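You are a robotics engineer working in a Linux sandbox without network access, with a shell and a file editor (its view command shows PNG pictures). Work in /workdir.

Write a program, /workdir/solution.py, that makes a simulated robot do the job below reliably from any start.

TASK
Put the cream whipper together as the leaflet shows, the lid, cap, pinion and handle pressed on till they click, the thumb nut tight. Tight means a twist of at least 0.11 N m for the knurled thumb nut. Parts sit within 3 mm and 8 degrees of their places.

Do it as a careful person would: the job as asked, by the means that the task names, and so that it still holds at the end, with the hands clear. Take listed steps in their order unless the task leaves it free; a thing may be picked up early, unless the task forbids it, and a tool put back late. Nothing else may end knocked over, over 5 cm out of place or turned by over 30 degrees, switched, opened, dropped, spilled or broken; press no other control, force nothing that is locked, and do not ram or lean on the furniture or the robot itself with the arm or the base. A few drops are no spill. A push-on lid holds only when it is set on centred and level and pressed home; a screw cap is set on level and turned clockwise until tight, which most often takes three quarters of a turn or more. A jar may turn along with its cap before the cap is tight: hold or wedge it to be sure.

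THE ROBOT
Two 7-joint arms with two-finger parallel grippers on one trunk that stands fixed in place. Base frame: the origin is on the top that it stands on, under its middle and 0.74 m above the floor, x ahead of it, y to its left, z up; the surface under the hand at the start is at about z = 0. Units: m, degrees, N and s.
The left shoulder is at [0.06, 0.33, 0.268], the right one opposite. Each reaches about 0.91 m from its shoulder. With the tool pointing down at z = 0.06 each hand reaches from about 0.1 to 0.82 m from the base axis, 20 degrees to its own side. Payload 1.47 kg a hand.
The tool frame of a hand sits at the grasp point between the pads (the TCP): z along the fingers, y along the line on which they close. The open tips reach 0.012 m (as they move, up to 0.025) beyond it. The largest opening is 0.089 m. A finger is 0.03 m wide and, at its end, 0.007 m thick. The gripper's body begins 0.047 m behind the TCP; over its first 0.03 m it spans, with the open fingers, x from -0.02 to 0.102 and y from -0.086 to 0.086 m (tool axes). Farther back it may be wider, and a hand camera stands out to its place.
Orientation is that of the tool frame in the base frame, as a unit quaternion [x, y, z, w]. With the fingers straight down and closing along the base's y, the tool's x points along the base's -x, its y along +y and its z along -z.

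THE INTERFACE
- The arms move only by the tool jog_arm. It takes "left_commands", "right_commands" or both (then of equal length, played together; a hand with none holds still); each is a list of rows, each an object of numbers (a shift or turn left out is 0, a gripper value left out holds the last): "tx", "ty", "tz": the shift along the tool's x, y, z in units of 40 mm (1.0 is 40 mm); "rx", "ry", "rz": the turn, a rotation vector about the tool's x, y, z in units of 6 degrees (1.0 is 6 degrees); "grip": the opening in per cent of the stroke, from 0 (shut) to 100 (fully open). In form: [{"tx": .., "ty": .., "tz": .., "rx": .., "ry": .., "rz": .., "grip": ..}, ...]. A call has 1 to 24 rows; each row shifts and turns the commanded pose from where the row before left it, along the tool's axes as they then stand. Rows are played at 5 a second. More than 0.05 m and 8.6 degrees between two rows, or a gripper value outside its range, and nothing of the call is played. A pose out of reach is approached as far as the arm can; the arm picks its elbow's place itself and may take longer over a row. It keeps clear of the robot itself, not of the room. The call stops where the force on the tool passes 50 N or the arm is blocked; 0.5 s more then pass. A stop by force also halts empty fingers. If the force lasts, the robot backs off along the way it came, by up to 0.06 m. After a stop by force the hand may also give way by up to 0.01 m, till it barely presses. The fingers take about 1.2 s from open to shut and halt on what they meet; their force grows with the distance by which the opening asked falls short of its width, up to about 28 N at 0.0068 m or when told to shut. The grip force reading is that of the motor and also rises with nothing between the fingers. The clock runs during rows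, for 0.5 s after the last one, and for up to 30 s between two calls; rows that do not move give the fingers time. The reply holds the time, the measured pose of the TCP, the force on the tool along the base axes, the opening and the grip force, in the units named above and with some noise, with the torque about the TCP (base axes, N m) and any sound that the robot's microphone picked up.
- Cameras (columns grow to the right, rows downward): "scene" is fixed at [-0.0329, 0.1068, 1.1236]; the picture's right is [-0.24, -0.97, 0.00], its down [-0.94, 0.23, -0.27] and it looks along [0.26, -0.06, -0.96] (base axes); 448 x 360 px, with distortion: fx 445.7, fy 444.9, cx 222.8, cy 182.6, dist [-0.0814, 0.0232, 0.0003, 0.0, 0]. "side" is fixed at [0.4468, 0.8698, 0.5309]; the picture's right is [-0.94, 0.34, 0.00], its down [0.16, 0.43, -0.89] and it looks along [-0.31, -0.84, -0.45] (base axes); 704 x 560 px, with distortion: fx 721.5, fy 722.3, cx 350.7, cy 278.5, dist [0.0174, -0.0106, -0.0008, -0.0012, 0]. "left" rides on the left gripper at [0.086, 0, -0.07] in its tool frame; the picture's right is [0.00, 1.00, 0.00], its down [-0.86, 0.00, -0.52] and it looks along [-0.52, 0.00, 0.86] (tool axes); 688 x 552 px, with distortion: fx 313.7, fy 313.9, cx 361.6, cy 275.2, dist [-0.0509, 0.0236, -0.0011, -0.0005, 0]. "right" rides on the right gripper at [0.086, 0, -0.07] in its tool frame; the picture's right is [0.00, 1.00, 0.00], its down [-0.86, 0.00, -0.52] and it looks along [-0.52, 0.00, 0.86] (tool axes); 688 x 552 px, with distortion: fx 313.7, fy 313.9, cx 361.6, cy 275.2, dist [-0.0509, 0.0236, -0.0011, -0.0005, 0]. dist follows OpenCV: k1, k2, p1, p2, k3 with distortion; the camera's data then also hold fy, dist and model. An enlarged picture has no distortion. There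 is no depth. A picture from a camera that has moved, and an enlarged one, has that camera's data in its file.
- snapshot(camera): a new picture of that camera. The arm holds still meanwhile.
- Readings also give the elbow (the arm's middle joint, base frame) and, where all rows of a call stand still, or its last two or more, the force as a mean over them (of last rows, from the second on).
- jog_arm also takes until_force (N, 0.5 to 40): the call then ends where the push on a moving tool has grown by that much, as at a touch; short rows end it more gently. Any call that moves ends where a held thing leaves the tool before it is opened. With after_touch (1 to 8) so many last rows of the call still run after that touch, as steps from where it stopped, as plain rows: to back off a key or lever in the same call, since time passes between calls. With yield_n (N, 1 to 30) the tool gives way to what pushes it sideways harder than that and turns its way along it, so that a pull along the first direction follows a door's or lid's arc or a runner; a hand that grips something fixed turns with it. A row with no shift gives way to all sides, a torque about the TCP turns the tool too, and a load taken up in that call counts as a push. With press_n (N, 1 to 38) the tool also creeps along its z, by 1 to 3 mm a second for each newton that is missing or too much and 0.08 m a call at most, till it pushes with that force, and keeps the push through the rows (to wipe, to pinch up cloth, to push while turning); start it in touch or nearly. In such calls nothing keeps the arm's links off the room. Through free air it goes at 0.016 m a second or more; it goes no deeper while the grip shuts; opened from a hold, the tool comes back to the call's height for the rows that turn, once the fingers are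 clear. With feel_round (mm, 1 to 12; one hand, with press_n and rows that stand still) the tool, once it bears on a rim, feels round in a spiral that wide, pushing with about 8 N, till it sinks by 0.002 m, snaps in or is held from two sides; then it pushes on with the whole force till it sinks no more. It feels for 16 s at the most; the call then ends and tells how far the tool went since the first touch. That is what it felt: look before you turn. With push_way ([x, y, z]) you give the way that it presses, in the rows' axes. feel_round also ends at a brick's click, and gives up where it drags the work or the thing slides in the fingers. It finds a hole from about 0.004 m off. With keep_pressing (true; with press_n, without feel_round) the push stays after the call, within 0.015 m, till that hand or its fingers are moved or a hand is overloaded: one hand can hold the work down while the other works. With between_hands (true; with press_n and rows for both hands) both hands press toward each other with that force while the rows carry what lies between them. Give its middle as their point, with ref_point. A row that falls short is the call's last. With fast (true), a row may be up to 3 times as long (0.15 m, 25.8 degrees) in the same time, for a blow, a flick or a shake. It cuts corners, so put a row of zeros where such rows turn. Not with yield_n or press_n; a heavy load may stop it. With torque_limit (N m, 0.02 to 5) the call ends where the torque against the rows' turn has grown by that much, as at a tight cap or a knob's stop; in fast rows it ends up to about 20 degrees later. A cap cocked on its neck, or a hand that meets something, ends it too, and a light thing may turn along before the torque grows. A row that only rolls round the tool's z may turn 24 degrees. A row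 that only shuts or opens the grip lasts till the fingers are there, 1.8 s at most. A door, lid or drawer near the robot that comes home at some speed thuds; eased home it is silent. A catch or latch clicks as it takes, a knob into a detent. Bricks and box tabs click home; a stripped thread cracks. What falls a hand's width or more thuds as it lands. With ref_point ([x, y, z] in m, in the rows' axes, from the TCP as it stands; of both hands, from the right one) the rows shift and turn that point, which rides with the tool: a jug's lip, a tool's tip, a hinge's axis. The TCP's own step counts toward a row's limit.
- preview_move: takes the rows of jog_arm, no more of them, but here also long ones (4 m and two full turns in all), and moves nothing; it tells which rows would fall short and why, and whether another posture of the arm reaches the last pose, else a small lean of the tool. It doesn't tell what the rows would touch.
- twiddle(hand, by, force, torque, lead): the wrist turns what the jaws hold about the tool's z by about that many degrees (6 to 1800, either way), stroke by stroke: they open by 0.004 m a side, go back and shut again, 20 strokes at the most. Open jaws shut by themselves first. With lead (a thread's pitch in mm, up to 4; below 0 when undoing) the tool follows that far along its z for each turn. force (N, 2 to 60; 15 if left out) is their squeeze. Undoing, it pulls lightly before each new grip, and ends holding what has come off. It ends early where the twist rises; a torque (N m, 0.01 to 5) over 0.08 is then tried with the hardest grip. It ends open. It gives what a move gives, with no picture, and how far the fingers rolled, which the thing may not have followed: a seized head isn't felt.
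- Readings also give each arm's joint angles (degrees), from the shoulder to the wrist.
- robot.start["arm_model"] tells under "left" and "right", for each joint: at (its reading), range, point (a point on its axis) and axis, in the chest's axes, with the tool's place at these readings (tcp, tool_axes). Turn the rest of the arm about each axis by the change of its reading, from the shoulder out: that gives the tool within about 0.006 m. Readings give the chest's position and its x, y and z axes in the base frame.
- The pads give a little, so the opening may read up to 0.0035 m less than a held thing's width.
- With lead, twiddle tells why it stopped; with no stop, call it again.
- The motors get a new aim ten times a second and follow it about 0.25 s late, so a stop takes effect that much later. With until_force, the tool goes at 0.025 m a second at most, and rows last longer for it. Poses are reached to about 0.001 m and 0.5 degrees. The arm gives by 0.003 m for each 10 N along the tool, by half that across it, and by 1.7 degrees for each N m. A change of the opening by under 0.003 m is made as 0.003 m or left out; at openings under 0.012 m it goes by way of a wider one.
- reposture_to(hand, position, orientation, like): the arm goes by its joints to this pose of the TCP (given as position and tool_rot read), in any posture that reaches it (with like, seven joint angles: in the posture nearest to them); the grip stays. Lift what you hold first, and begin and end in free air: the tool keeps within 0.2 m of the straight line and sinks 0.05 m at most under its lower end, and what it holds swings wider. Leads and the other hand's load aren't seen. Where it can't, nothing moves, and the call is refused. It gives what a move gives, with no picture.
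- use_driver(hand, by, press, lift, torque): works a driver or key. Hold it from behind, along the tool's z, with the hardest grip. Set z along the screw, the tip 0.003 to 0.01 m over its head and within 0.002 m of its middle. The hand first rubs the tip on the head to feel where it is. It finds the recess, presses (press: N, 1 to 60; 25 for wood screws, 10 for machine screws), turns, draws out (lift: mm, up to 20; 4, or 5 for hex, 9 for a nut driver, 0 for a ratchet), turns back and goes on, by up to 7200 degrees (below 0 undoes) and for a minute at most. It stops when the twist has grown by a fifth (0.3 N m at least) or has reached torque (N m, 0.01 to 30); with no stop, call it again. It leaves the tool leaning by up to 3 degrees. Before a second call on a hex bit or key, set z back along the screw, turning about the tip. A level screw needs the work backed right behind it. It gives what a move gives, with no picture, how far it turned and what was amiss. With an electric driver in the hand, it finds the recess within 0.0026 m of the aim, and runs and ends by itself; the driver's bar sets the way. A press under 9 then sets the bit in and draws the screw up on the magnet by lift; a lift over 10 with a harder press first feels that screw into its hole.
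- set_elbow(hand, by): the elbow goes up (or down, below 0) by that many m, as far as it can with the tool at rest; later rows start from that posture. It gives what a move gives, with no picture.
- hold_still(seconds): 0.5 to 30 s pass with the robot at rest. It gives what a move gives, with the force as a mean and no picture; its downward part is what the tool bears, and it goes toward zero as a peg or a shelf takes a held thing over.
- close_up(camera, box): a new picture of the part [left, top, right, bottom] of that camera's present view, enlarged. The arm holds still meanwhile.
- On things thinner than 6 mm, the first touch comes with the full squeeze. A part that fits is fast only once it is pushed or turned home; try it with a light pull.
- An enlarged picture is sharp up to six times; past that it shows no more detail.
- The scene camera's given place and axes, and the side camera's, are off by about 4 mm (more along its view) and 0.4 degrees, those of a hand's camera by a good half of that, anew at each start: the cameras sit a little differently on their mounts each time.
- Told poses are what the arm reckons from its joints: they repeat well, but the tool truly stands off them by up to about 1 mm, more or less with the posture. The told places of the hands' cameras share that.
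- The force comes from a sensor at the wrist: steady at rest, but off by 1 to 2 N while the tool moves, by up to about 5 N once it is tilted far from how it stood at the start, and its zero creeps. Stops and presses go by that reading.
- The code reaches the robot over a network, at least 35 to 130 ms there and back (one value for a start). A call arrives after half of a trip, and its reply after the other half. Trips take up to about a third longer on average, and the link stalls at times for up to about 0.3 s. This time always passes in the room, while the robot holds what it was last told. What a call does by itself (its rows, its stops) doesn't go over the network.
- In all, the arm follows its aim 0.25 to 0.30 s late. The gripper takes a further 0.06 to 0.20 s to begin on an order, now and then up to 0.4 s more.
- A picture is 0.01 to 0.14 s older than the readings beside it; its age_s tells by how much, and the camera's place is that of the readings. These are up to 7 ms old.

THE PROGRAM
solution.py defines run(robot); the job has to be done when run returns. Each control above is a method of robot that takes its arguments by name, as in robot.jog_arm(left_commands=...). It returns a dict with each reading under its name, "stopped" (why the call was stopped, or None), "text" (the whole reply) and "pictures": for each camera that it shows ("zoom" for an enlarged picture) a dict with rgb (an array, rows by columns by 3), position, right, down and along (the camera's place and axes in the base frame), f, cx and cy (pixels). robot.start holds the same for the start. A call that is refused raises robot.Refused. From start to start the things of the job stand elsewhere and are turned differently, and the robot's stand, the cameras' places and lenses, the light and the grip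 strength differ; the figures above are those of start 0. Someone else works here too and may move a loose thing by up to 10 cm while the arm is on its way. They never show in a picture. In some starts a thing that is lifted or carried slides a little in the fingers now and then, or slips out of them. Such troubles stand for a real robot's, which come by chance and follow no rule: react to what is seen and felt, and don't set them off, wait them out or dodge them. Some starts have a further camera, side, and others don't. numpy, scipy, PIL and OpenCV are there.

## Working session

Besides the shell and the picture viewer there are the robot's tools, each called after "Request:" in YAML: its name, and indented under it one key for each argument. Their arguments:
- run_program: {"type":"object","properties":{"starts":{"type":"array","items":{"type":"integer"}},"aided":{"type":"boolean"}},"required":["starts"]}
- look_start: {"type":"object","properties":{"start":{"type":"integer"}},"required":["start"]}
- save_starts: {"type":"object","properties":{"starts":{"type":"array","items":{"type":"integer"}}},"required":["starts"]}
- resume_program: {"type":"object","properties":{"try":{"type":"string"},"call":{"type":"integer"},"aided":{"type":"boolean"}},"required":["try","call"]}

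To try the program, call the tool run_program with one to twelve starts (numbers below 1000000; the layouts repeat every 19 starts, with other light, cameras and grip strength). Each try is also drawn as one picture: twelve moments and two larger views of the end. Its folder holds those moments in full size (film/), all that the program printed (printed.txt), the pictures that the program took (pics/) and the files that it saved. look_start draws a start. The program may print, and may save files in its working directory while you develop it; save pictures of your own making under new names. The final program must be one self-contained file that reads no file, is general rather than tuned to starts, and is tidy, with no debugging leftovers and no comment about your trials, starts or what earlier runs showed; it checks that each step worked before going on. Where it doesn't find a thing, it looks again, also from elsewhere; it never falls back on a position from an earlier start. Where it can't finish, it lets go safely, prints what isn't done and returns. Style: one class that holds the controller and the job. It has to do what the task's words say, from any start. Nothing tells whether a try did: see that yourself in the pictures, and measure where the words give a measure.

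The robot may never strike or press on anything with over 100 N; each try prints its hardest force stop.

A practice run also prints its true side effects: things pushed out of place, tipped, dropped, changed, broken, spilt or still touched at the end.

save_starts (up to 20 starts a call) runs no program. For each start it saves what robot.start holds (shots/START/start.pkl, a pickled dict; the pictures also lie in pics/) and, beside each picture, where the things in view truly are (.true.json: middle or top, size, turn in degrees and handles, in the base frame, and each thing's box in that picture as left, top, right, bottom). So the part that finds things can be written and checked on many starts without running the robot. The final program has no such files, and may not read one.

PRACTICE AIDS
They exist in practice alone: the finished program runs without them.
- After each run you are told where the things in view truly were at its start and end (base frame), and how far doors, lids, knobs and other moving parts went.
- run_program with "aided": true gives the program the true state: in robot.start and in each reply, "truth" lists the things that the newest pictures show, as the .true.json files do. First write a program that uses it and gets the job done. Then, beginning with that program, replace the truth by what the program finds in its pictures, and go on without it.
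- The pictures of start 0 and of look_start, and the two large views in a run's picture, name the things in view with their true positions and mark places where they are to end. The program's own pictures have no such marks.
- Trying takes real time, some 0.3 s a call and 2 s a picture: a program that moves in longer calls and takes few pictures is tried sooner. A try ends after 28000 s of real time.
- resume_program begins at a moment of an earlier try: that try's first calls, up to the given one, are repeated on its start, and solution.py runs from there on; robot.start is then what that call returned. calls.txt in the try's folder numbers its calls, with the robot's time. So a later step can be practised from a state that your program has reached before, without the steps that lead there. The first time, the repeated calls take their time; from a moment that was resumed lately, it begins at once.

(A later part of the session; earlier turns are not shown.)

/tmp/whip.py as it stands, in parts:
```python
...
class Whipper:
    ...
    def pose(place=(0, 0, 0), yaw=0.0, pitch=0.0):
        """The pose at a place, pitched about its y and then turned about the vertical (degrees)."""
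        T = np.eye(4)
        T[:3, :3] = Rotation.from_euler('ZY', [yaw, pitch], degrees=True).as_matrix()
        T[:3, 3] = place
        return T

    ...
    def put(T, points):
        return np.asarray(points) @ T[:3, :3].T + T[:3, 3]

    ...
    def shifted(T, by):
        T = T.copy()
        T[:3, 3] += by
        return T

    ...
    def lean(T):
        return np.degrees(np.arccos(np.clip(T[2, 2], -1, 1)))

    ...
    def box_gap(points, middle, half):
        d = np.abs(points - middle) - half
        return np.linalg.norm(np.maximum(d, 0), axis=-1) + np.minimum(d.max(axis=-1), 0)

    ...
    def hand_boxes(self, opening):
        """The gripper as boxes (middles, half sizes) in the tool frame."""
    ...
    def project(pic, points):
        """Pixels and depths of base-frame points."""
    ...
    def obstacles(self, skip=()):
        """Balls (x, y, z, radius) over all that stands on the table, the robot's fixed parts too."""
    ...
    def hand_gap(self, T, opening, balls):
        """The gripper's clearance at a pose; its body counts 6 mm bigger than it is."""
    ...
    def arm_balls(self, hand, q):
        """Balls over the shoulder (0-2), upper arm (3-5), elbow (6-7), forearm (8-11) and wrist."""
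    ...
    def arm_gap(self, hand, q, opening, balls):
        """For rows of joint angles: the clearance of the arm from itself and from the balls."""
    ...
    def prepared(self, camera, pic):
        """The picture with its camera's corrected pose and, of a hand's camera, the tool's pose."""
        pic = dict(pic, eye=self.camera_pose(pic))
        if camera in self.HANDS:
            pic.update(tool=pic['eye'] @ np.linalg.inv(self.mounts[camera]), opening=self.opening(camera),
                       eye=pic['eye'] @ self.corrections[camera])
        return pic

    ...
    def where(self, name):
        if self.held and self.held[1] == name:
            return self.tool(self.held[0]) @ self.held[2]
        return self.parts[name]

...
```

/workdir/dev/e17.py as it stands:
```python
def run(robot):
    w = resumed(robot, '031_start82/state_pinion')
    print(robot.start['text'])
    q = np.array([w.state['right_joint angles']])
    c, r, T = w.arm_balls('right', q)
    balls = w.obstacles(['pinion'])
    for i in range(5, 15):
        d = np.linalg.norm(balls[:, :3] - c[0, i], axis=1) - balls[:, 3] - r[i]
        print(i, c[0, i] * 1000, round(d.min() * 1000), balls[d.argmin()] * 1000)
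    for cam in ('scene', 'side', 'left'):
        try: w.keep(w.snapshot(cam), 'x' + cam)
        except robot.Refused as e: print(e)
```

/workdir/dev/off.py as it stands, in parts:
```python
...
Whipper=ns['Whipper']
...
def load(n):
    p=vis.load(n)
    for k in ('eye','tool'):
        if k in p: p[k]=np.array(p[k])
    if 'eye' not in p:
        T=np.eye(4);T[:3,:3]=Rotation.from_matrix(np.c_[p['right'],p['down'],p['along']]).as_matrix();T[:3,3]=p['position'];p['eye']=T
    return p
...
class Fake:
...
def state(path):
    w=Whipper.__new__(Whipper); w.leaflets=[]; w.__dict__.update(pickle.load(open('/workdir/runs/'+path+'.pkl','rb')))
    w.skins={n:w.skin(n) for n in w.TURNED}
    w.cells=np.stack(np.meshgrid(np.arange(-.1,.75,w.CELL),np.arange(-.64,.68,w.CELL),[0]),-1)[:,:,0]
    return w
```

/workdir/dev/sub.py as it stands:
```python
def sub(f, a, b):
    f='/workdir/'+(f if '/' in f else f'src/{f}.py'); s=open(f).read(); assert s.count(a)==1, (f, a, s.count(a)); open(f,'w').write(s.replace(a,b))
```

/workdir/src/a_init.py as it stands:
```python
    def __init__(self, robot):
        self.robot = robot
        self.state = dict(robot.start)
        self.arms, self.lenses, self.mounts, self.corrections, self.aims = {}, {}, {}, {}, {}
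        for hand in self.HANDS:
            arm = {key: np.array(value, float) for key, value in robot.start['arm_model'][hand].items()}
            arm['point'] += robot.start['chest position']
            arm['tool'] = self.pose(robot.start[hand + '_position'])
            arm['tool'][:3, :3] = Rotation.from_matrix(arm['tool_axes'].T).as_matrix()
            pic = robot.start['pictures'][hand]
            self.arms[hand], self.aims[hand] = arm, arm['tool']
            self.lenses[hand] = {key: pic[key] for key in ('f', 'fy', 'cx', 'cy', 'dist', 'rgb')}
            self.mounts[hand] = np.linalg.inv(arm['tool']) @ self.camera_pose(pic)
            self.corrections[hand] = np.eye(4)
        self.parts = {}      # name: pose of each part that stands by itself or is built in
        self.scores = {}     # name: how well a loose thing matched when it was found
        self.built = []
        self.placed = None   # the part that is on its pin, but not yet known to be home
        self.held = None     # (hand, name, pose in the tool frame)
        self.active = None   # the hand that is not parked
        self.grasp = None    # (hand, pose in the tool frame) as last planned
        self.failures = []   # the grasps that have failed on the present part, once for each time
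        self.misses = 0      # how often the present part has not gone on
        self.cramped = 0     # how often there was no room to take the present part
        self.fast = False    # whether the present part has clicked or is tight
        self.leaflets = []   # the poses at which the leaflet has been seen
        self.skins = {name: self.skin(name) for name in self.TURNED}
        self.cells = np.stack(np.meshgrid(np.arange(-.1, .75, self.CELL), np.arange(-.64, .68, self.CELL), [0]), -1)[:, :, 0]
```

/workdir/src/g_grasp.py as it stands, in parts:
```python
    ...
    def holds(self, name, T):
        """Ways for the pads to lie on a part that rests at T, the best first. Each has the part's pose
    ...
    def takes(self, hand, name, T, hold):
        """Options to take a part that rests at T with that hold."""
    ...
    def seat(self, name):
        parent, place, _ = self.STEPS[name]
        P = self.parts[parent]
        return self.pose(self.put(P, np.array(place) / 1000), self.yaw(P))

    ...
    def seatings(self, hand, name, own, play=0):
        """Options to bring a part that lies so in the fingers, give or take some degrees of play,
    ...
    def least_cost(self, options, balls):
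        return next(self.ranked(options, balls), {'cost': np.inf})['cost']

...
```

View /workdir/v/a.png

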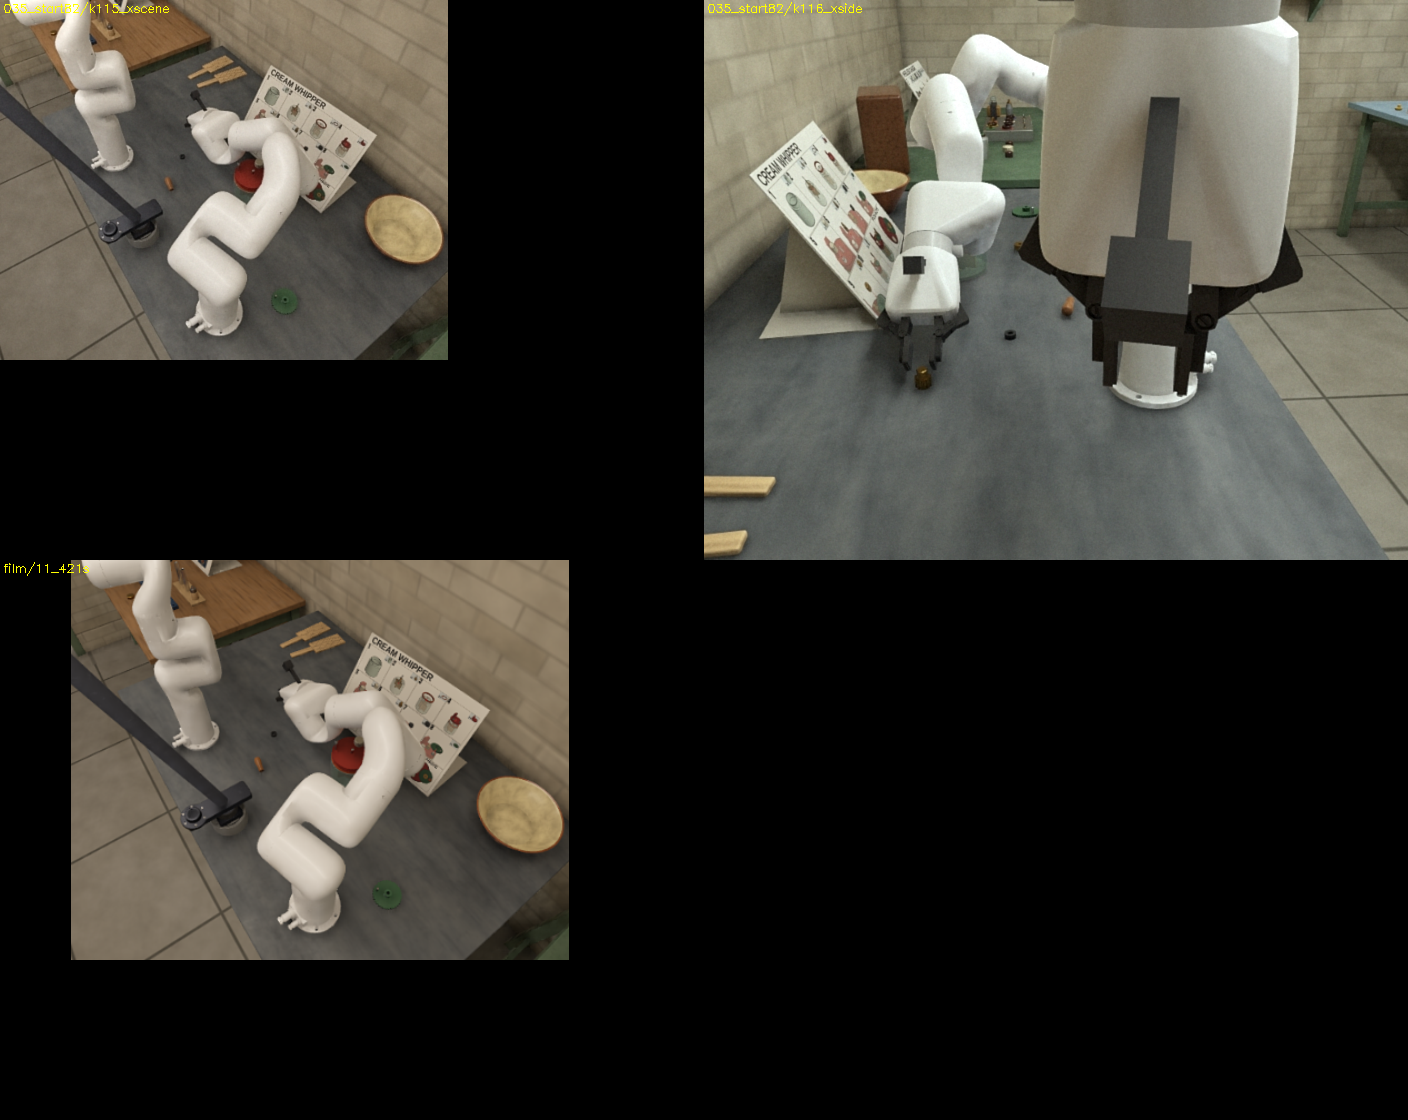

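```bash
cd /workdir/dev && . ./env; cat > t_arm.py <<'E'
from off import *
def draw(w,pic,qs,k=1.0):
    im=cv2.resize(pic['rgb'][...,::-1].copy(),None,fx=k,fy=k,interpolation=cv2.INTER_CUBIC)
    for hand,q in qs.items():
        c,r,T=w.arm_balls(hand,np.array([q])); px,d=w.project(pic,c[0])
        for i,(p,dd,rr) in enumerate(zip(px,d,r)):
            if dd>.1:
                cv2.circle(im,tuple((p*k).round().astype(int).tolist()),int(rr*pic['f']/dd*k),(0,0,255) if i<15 else (255,0,0),1,cv2.LINE_AA); cv2.putText(im,str(i),tuple((p*k).astype(int).tolist()),0,.4,(0,0,200),1)
    return im
w=state('031_start82/state_pinion'); q={'right':[15.2,67.5,56.5,104.4,12.9,-14.1,-75.6]}
a=draw(w,load('/workdir/runs/035_start82/k115_xscene.png'),q,3)[250:1050,450:1150]
b=draw(w,load('/workdir/runs/035_start82/k116_xside.png'),q,2)[:800,200:800]
w=Whipper(Fake(0)); s=w.robot.start; q={h:s[h+'_joint angles'] for h in w.HANDS}
c=draw(w,w.prepared('side',s['pictures']['side']),q,1.1); d=draw(w,w.prepared('scene',s['pictures']['scene']),q,1.7)[:616]
top=np.hstack([a,b]); bot=np.hstack([c[:612],d[:612]]); W_=max(top.shape[1],bot.shape[1])
cv2.imwrite('/workdir/v/a.png',np.vstack([np.pad(x,((0,0),(0,W_-x.shape[1]),(0,0))) for x in (top,bot)]))
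for h in w.HANDS: print(h,w.arms[h]['axis'].round(2).tolist(),w.arms[h]['point'].round(3).tolist())
E
python3 t_arm.py
```

```text
left [[0.0, 0.0, -1.0], [0.75, 0.66, 0.0], [0.18, -0.2, -0.96], [0.62, 0.78, -0.05], [-0.77, 0.62, 0.13], [0.63, 0.78, -0.0], [0.0, 0.0, 1.0]] [[0.06, 0.33, 0.268], [0.06, 0.33, 0.268], [0.007, 0.39, 0.55], [0.047, 0.358, 0.564], [0.321, 0.141, 0.595], [0.321, 0.141, 0.595], [0.38, 0.093, 0.498]]
right [[0.0, 0.0, 1.0], [-0.88, 0.48, 0.0], [-0.26, -0.47, 0.85], [-0.63, 0.74, 0.22], [0.74, 0.66, -0.14], [-0.67, 0.74, -0.0], [-0.0, -0.0, -1.0]] [[0.06, -0.33, 0.268], [0.06, -0.33, 0.268], [-0.015, -0.467, 0.516], [0.024, -0.442, 0.541], [0.295, -0.222, 0.569], [0.295, -0.222, 0.569], [0.352, -0.171, 0.472]]
```

View /workdir/v/a.png

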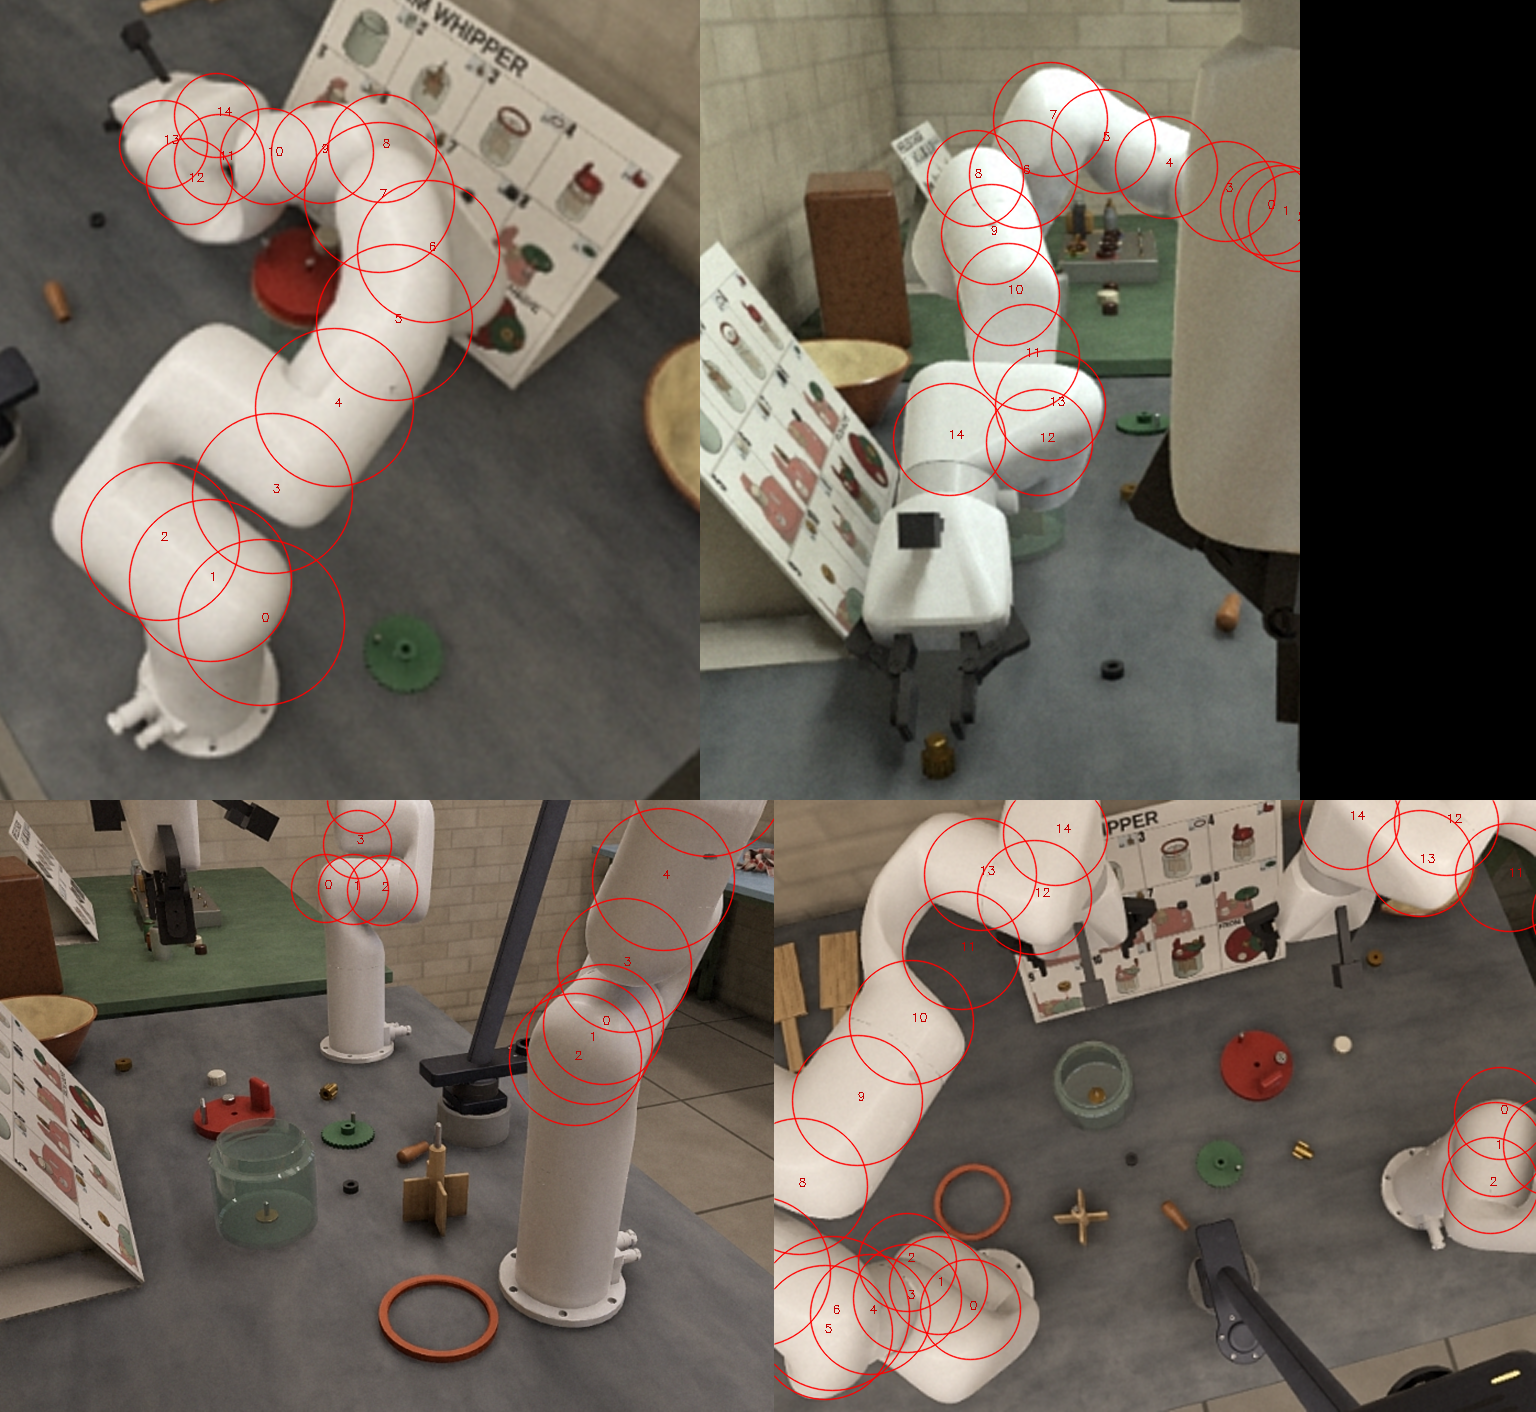

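```bash
cd /workdir && . dev/env; python3 - <<'E'
import sys; sys.path.insert(0,'dev')
from sub import sub
sub('d_plan', '''        """Balls over the shoulder (0-2), upper arm (3-5), elbow (6-7), forearm (8-11) and wrist."""
''', '''        """Balls over the shoulder (0-2), upper arm (3-5), elbow (6-7), forearm (8-13) and wrist.
        The forearm bows out to one side at both of its ends."""
''')
sub('d_plan', '''        centres = ([shoulder''', '''        sides = -self.arms[hand]['axis'][0, 2] * axes
        centres = ([shoulder''')
sub('d_plan', '''                   + [wrist + k * back for k in (.28, .21, .14, .07)]
''', '''                   + [wrist + .27 * back + .045 * sides[:, 3]]
                   + [wrist + k * back + out * sides[:, 5]
                      for k, out in ((.28, 0), (.21, 0), (.14, .008), (.08, .05), (.02, .055))]
''')
sub('d_plan', "np.array([.055] * 8 + [.045] * 7)", "np.array([.055] * 8 + [.045] * 9)")
sub('d_plan', '''        apart = np.linalg.norm(centres[:, 10:, None] - centres[:, None, :5], axis=-1)
        gaps = [(apart - radii[10:, None] - radii[:5]).min((1, 2))]
        local = (centres[:, :11] - T[:, None, :3, 3]) @ T[:, :3, :3]
        gaps.append((self.box_gap(local[:, :, None], *self.hand_boxes(opening)) - radii[:11, None]).min((1, 2)))
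''', '''        apart = np.linalg.norm(centres[:, 11:, None] - centres[:, None, :5], axis=-1)
        gaps = [(apart - radii[11:, None] - radii[:5]).min((1, 2))]
        local = (centres[:, :12] - T[:, None, :3, 3]) @ T[:, :3, :3]
        gaps.append((self.box_gap(local[:, :, None], *self.hand_boxes(opening)) - radii[:12, None]).min((1, 2)))
''')
E
cd dev; python3 t_arm.py >/dev/null; python3 - <<'E'
from off import *
im=cv2.imread('/workdir/v/a.png'); cv2.imwrite('/workdir/v/a.png',cv2.resize(im,None,fx=.7,fy=.7,interpolation=cv2.INTER_AREA))
w=state('031_start82/state_pinion'); w.leaflets=[w.leaflet]; w.failures=[]
print('gap',w.arm_gap('right',np.array([[15.2,67.5,56.5,104.4,12.9,-14.1,-75.6]]),.03,w.obstacles(['pinion'])))
T=w.pose((.379,.317,0),179.8); w.parts['pinion']=T; balls=w.obstacles(['pinion'])
for hold in w.holds('pinion',T)[:7]:
    own=hold['own']; ends=w.seatings('left','pinion',own,5)
    if not ends: continue
    print('tilt',round(180-w.lean(own)),own[:3,3]*1000,'cost %.2f'%hold['cost'],[(round(w.least_cost(w.seatings(h,'pinion',own,5),balls),2),round(w.least_cost(w.takes(h,'pinion',T,hold),balls),2)) for h in w.HANDS])
    g=np.array([min(w.hand_gap(w.shifted(w.seat('pinion')@w.pose(yaw=t)@np.linalg.inv(own),(0,0,z)),.0276,balls) for z in (0,.02)) for t in range(0,180,10)])*1000
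    print('    ',g.round(1))
E
```

```text
gap [-0.02]
tilt 0 [ 0.    0.   29.39] cost 0.00 [(inf, np.float64(0.5)), (inf, inf)]
     [ 0.3 -0.   0.3 -1.6 -2.  -2.  -2.  -2.  -2.  -2.  -2.  -2.  -2.  -2.  -0.4  0.3  0.3  0.3]
tilt 5 [-1.35 -0.   29.38] cost 0.21 [(inf, np.float64(0.3)), (inf, inf)]
     [-0.6 -0.9 -0.8 -3.2 -3.2 -3.2 -3.2 -3.2 -3.1 -2.9 -2.4 -1.9 -1.4 -0.8 -0.7 -0.7 -0.3  0.4]
tilt 5 [ 1.35  0.   29.38] cost 0.21 [(inf, np.float64(0.22)), (inf, inf)]
     [ 0.7 -0.   0.3  0.7 -1.2 -1.8 -2.4 -3.  -3.1 -3.2 -3.2 -3.2 -3.2 -3.2 -2.9  0.4 -0.2 -0.6]
tilt 10 [ 3.69  0.   29.33] cost 0.45 [(np.float64(2.62), np.float64(0.0)), (np.float64(1.41), np.float64(0.17))]
     [ 1.  -0.  -1.  -1.1 -0.1 -1.3 -2.6 -3.8 -4.  -4.1 -4.4 -4.4 -4.3 -4.2 -4.4 -0.8 -0.3 -1.4]
tilt 10 [-3.69  0.   29.33] cost 0.45 [(np.float64(1.32), np.float64(0.12)), (np.float64(1.41), np.float64(0.01))]
     [-1.4 -1.4 -1.8 -4.2 -4.1 -4.3 -4.4 -4.4 -4.3 -3.5 -2.5 -2.  -0.7 -1.7 -1.6 -1.6 -0.4  0.4]
tilt 20 [10.37  0.   29.15] cost 0.97 [(np.float64(2.54), np.float64(0.01)), (np.float64(1.37), np.float64(0.14))]
     [ 2.  -0.9 -2.7 -2.3 -1.5 -0.3 -2.  -4.4 -4.8 -5.  -5.6 -5.5 -5.8 -5.8 -5.6 -1.9 -0.3 -1.1]
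tilt 20 [-10.37   0.    29.15] cost 0.97 [(np.float64(1.77), np.float64(0.15)), (np.float64(1.37), np.float64(0.14))]
     [-1.2 -0.6 -2.5 -5.8 -5.3 -5.7 -5.6 -5.6 -5.7 -3.9 -1.9 -3.4 -1.8 -1.3 -1.7 -1.6 -0.4  0.5]
```

View /workdir/v/a.png

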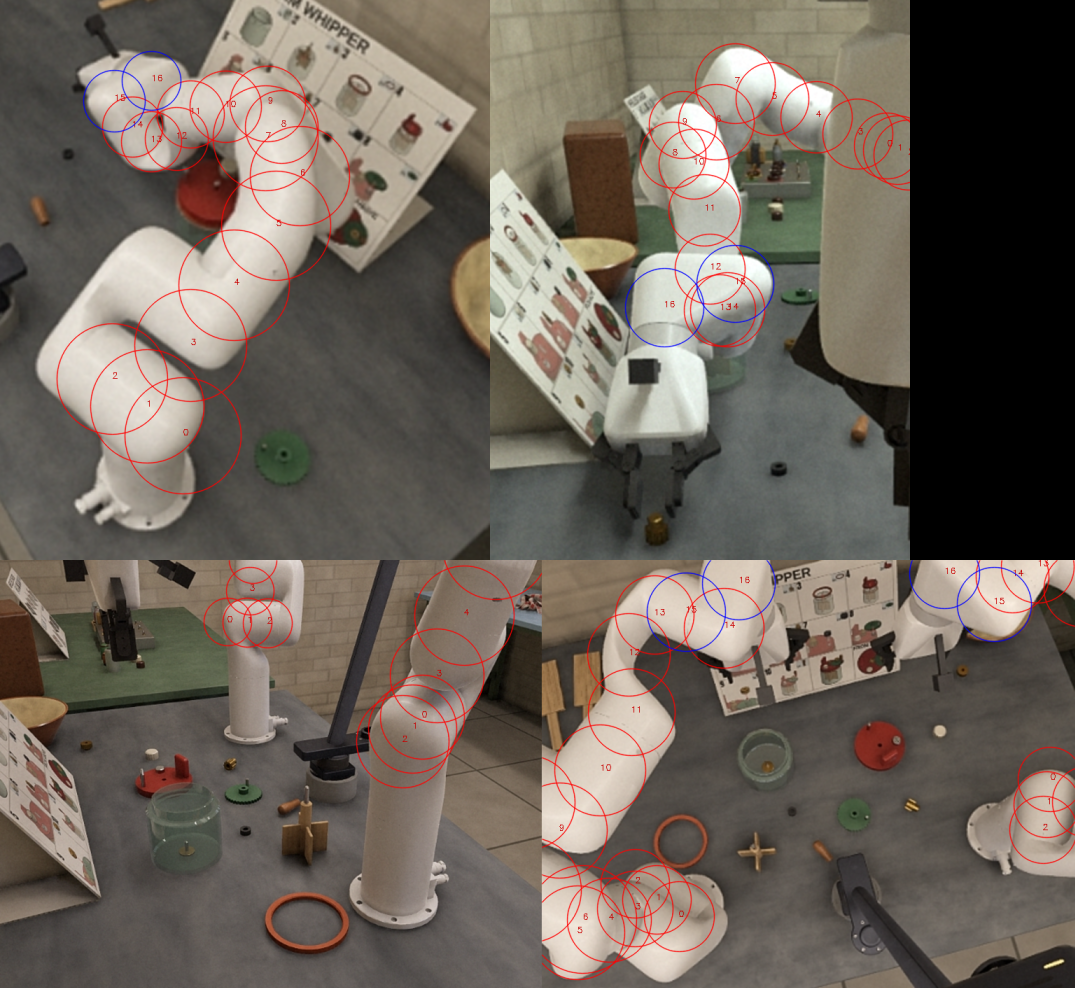

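```bash
cd /workdir/dev && . ./env; python3 - <<'E'
from off import *
w=state('031_start82/state_pinion'); w.leaflets=[w.leaflet]; w.failures=[]
T=w.pose((.379,.317,0),0); w.parts['pinion']=T; balls=w.obstacles(['pinion'])
own=w.holds('pinion',T)[0]['own']; L=np.linalg.inv(w.parts['lid'])
for opening in (.0276,.0246):
  print('opening',opening)
  for t in range(0,180,10):
    P=w.seat('pinion')@w.pose(yaw=t)@np.linalg.inv(own)
    m,h=w.hand_boxes(opening); local=(balls[:,:3]-P[:3,3])@P[:3,:3]
    pad=np.where(np.isin(np.arange(len(m)),(5,6,7,8)),0,.006)
    g=w.box_gap(local[:,None],m,h)-pad-balls[:,3:]
    i,j=np.unravel_index(g.argmin(),g.shape); f=g[:,5:9].min()
    print(t,round(g.min()*1000,1),'box',j,'point',w.put(L,balls[i,:3])*1000,'fingers only',round(f*1000,1))
E
cd ..; for d in runs/031_* runs/030_*; do grep -h "lined up pinion" $d/log.txt | sed -E 's/.*tilt ([0-9]+) (.).*/\1\2/' | tr "\n" " "; done
```

```text
opening 0.0276
0 0.3 box 7 point [-14.97 -24.94  30.5 ] fingers only 0.3
10 -0.0 box 5 point [ -9.69 -22.79  28.51] fingers only -0.0
20 0.3 box 7 point [ -2.95 -29.11  30.51] fingers only 0.3
30 -1.6 box 10 point [-32.   25.8  54.8] fingers only 1.3
40 -2.0 box 10 point [-32.   20.4  54.8] fingers only 2.8
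50 -2.0 box 10 point [-36.7  15.1  54.8] fingers only 1.7
60 -2.0 box 10 point [-41.3   9.7  54.8] fingers only 1.1
70 -2.0 box 10 point [-41.3   4.3  54.8] fingers only 0.9
80 -2.0 box 10 point [-36.7  -6.4  54.8] fingers only 1.6
90 -2.0 box 10 point [-41.3 -11.8  54.8] fingers only 3.2
100 -2.0 box 10 point [-36.7 -11.8  54.8] fingers only 1.0
110 -2.0 box 10 point [-36.7 -11.8  54.8] fingers only -0.2
120 -2.0 box 10 point [-41.3 -11.8  54.8] fingers only -0.6
130 -2.0 box 10 point [-32.  -11.8  54.8] fingers only -0.2
140 -0.4 box 10 point [-32.  -11.8  54.8] fingers only 0.3
150 0.3 box 8 point [ -2.95 -29.11  30.51] fingers only 0.3
160 0.3 box 8 point [-14.97 -24.94  30.5 ] fingers only 0.3
170 0.3 box 8 point [-14.97 -24.94  30.5 ] fingers only 0.3
opening 0.0246
0 0.2 box 7 point [-14.97 -24.94  30.5 ] fingers only 0.2
10 0.2 box 7 point [-10.57 -24.71  30.5 ] fingers only 0.2
20 0.2 box 7 point [ -2.95 -29.11  30.51] fingers only 0.2
30 -1.7 box 10 point [-32.   25.8  54.8] fingers only 1.3
40 -2.1 box 10 point [-32.   20.4  54.8] fingers only 2.8
50 -2.1 box 10 point [-36.7  15.1  54.8] fingers only 1.7
60 -2.1 box 10 point [-32.    4.3  54.8] fingers only 1.4
70 -2.1 box 10 point [-41.3   4.3  54.8] fingers only 1.5
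80 -2.1 box 10 point [-36.7  -6.4  54.8] fingers only 2.7
90 -2.1 box 10 point [-36.7 -11.8  54.8] fingers only 4.7
100 -2.1 box 10 point [-36.7 -11.8  54.8] fingers only 2.5
110 -2.1 box 10 point [-36.7 -11.8  54.8] fingers only 1.3
120 -2.1 box 10 point [-36.7 -11.8  54.8] fingers only 0.2
130 -2.1 box 10 point [-32.  -11.8  54.8] fingers only 0.2
140 -0.5 box 10 point [-32.  -11.8  54.8] fingers only 0.2
150 0.2 box 8 point [ -2.95 -29.11  30.51] fingers only 0.2
160 0.2 box 8 point [-10.57 -24.71  30.5 ] fingers only 0.2
170 0.2 box 8 point [-14.97 -24.94  30.5 ] fingers only 0.2
10l 10r 10l 10l 10r 10r 10r 10r 10l 10r 10l 10l 10r 10r 10r 10r 10r 10r 10l 10l 10r 10l 
```

```bash
cd /workdir && . dev/env; python3 - <<'E'
import sys; sys.path.insert(0,'dev')
from sub import sub
sub('a_head', "'pinion': (0, 0, 4, 16, 19.6),", "'pinion': (0, 0, 6.5, 16, 19.6),")
E
cat dev/t_plan.py; cd dev; time python3 t_plan.py "range(19)" 2>&1 | cut -c1-230
```

```text
from off import *
import time,sys
from multiprocessing import Pool
def one(n):
    w=world(n); w.built=['jar']; out=[f'layout {n}']
    for name in w.STEPS:
        t0=time.time()
        pass
        if name in('pinion','handle') and len(sys.argv)>2: w.parts[name]=w.pose(w.middle(name,w.parts[name])*[1,1,0],float(sys.argv[2])*(n+1))@w.resting(name,(0,0,0),w.RESTS[name][0])
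        line=''
        try:
            for k in range(3):
                way,P=w.plan(name,[])
                if not way: raise w.Setback('x')
                own=way['hold']['own']; tool=w.parts[name]@np.linalg.inv(own)
                line+=f" {way['hand'][0]}{180-w.lean(tool):.0f}"
                if P is None: break
                line+=f'>({P[0,3]:.2f},{P[1,3]:.2f},L{w.lean(P):.0f})'; w.parts[name]=P
            balls=w.obstacles([name])
            o=next(w.ranked(w.seatings(way['hand'],name,own),balls))
            line+=f"/{180-w.lean(o['tool']):.0f}"+(f" s{o['short']*1e3:.1f}" if o['short'] else '')
            w.parts[name]=w.seat(name)@w.pose(yaw=o['turn'])
        except w.Setback as e:
            line+=' FAIL'; w.parts[name]=w.seat(name)
        w.built.append(name)
        out.append(f'{name[:3]}{line} {time.time()-t0:.0f}s')
    print(' | '.join(out),flush=True)
Pool(2).map(one,eval(sys.argv[1]),1)
layout 1 | das l5/5 4s | rin l0/0 s14.0 4s | lid l0/0 1s | cap l0/0 1s | pin r20>(0.32,-0.12,L0) l0/0 4s | spa r0/0 3s | whe l30>(0.22,-0.12,L0) l0/0 6s | nut l0/0 1s | han r0>(0.23,-0.14,L86) r40>(0.20,-0.14,L0) l0/0 10s
layout 0 | das l5/5 3s | rin l20>(0.30,0.34,L0) r0/0 s14.0 14s | lid r0/0 0s | cap l0/0 2s | pin l10>(0.31,-0.18,L90) r20>(0.30,-0.18,L0) l0/0 10s | spa r20/20 7s | whe l0/0 0s | nut r0/0 2s | han l50>(0.25,-0.10,L86) l40>(0.22,-0
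layout 2 | das l10/10 3s | rin l0/0 s14.0 3s | lid l0/0 1s | cap l5/5 1s | pin l60>(0.40,-0.22,L0) l0/0 5s | spa l0/0 4s | whe r20>(0.24,-0.02,L0) l0/0 5s | nut l0/0 1s | han l20>(0.27,0.00,L86) l30>(0.24,0.00,L0) l0/0 11s
layout 3 | das r0/0 2s | rin l0/0 s14.0 3s | lid l0/0 0s | cap r0/0 2s | pin r20>(0.36,-0.20,L0) l0/0 5s | spa l0/0 3s | whe r0/0 1s | nut l0/0 2s | han l20>(0.41,-0.08,L86) l40>(0.38,-0.08,L0) l0/0 12s
layout 4 | das l0/0 2s | rin l0/0 s14.0 2s | lid l0/0 0s | cap l10/10 3s | pin r5>(0.37,-0.10,L90) l20>(0.36,-0.10,L0) l0/0 13s | spa r0/0 3s | whe l0/0 0s | nut l0/0 2s | han r5>(0.27,-0.06,L86) l40>(0.24,-0.06,L0) l0/0 12s
layout 5 | das r0/0 2s | rin l0/0 s14.0 3s | lid l0/0 0s | cap r0/0 2s | pin r5>(0.39,-0.26,L90) l20>(0.38,-0.26,L0) l0/0 12s | spa l0/0 4s | whe r30>(0.22,-0.12,L0) l0/0 9s | nut l0/0 1s | han r0>(0.27,-0.04,L86) l30>(0.24,-0.04,
layout 6 | das l0/0 2s | rin l0/0 s14.0 4s | lid l0/0 0s | cap l20/20 6s | pin l55>(0.38,0.32,L0) l0/0 4s | spa r0/0 3s | whe r10/10 4s | nut l0/0 2s | han r20>(0.20,0.14,L0) r0/0 4s
layout 7 | das r0/0 3s | rin l0/0 s14.0 3s | lid r0/0 1s | cap l0/0 2s | pin l20>(0.32,-0.08,L0) l0/0 5s | spa r0/0 3s | whe r0/0 1s | nut l0/0 1s | han l20>(0.40,-0.04,L0) l0/0 4s
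layout 8 | das l0/0 2s | rin l0/0 s14.0 2s | lid l0/0 0s | cap r0/0 2s | pin l20>(0.45,-0.14,L90) l20>(0.44,-0.14,L0) l0/0 11s | spa r0/0 2s | whe r0/0 0s | nut l0/0 1s | han r0>(0.49,-0.18,L86) l40>(0.46,-0.18,L0) l0/0 9s
layout 9 | das l10/10 5s | rin r0/0 s14.0 2s | lid l0/0 1s | cap r0/0 2s | pin r20>(0.21,0.14,L90) l55>(0.20,0.14,L0) r0/0 9s | spa l0/0 2s | whe r10/10 4s | nut r0/0 2s | han r10>(0.23,0.14,L86) l40>(0.20,0.14,L0) r0/0 8s
layout 10 | das r0/0 2s | rin l0/0 s14.0 3s | lid r0/0 0s | cap l0/0 2s | pin r20>(0.22,0.12,L0) r0/0 4s | spa r10/10 6s | whe r20/20 4s | nut l0/0 1s | han l40>(0.38,0.10,L0) r0/0 3s
layout 11 | das r0/0 2s | rin r0/0 s14.0 3s | lid l0/0 0s | cap l0/0 2s | pin r20>(0.28,0.24,L0) r0/0 4s | spa r0/0 3s | whe r0/0 0s | nut l0/0 1s | han l40>(0.34,0.00,L0) r0/0 3s
layout 12 | das r0/0 1s | rin l0/0 s14.0 2s | lid r0/0 0s | cap l0/0 2s | pin r20>(0.20,0.14,L0) r0/0 4s | spa l0/0 3s | whe r5/5 2s | nut r0/0 1s | han l40>(0.20,-0.14,L0) l0/0 3s
layout 13 | das l0/0 2s | rin l0/0 s14.0 3s | lid r0/0 0s | cap l0/0 2s | pin r20>(0.40,-0.16,L0) l0/0 4s | spa l0/0 3s | whe r0/0 0s | nut r0/0 1s | han r40>(0.34,0.06,L0) r0/0 3s
layout 14 | das l0/0 1s | rin r0/0 s14.0 3s | lid l0/0 1s | cap r0/0 2s | pin l20>(0.24,-0.18,L0) l0/0 4s | spa l0/0 2s | whe r0/0 0s | nut r0/0 1s | han l40>(0.24,0.08,L0) r0/0 3s
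layout 15 | das r0/0 1s | rin r0/0 s14.0 2s | lid l0/0 0s | cap l0/0 1s | pin r20>(0.34,0.24,L0) r0/0 4s | spa r0/0 2s | whe r20/20 4s | nut r0/0 2s | han r30>(0.22,0.12,L0) r0/0 3s
layout 16 | das r0/0 2s | rin l0/0 s14.0 2s | lid l0/0 0s | cap l0/0 2s | pin FAIL 0s | spa r0/0 2s | whe r10/10 3s | nut r0/0 2s | han r40>(0.36,0.00,L0) r0/0 4s
layout 17 | das r0/0 2s | rin l0/0 s14.0 2s | lid r0/0 0s | cap r5/5 3s | pin l20>(0.26,-0.12,L0) l0/0 4s | spa r0/0 3s | whe r0/0 0s | nut l40>(0.30,-0.12,L0) l0/0 4s | han l40>(0.30,-0.12,L0) l0/0 4s
layout 18 | das r0/0 1s | rin l0/0 s14.0 3s | lid l0/0 1s | cap r0/0 1s | pin l20>(0.40,-0.14,L0) l0/0 3s | spa l0/0 2s | whe r20/20 4s | nut l0/0 1s | han l40>(0.20,-0.14,L0) l0/0 3s
real	4m21.542s
user	8m33.247s
sys	0m1.410s
```

```bash
cd /workdir; ls; ls runs | tail -20; wc -l src/*.py; cat dev/mk.sh; cat dev/full.py; cat dev/e16.py; cat dev/sm.sh
```

```text
__pycache__
dev
pics
runs
shots
solution.py
src
start0
tab.py
v
031_start111
031_start77
031_start78
031_start79
031_start82
031_start83
031_start84
031_start87
031_start89
031_start92
032_start87
033_start79
033_start82
033_start84
033_start89
034_start79
034_start83
034_start84
034_start89
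035_start82
  117 src/a_head.py
   29 src/a_init.py
  121 src/b_geom.py
  171 src/c_fit.py
  202 src/d_plan.py
  215 src/e_move.py
  188 src/f_find.py
  168 src/f_look.py
  163 src/g_grasp.py
  273 src/h_handle.py
  163 src/i_job.py
 1810 total
#!/bin/bash
# mk.sh experiment.py : solution.py = class + dev tail + experiment
cd /workdir; cat src/*.py dev/tail.py $1 > solution.py; python3 -m py_compile solution.py
def run(robot):
    w = Dev(robot)
    w.assemble()
    w.dump('end')
class Stress(Dev):
    todo = None
    def mount(self, name):
        if self.todo is None:
            self.todo = {'dasher', 'ring'}
            self.TRIES = 7
            self.rng = np.random.default_rng(int(self.state['t'] * 10))
        if name == 'lid':
            raise SystemExit
        if name in self.todo:
            self.todo.discard(name)
            self.fetch(name)
            h = self.held[0]
            if name == 'dasher':
                self.move(h, self.shifted(self.aims[h] @ self.pose(pitch=self.rng.choice([-42, 42])), (0, 0, -.012)))
            else:
                o = self.approach(self.seatings(h, name, self.held[2]))
                way = self.unit((self.aims[h][:3, 3] - self.parts['jar'][:3, 3]) * [1, 1, 0])
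                self.move(h, self.shifted(self.aims[h], way * self.rng.uniform(.07, .09) + [0, 0, -.03]))
            print('LETTING GO')
            self.grip(h, .06); self.rise(h, .06); self.grip(h, 0)
        super().mount(name)
def run(robot):
    w = Stress(robot)
    try:
        w.assemble()
    except SystemExit:
        pass
    w.dump('end')
#!/bin/bash
# sm.sh prefix : one summary per try
for d in /workdir/runs/$1*; do echo -n "${d##*/}: "; grep -E "^(Setback|== dump|Not done|The whip|REFUSED|Traceback)" $d/log.txt | sed -E 's/^== dump end call ([0-9]+) t ([0-9]+).*cpu/END \1 \2s cpu/; s/^== dump (...).*/\1/; s/^REFUSED.*/REF/; s/Setback: the /!/; s/ in the fingers//' | uniq -c | sed -E 's/^ *1 //; s/^ *([0-9]+) /\1x/' | tr "\n" " " | cut -c1-${2:-420}; done
```

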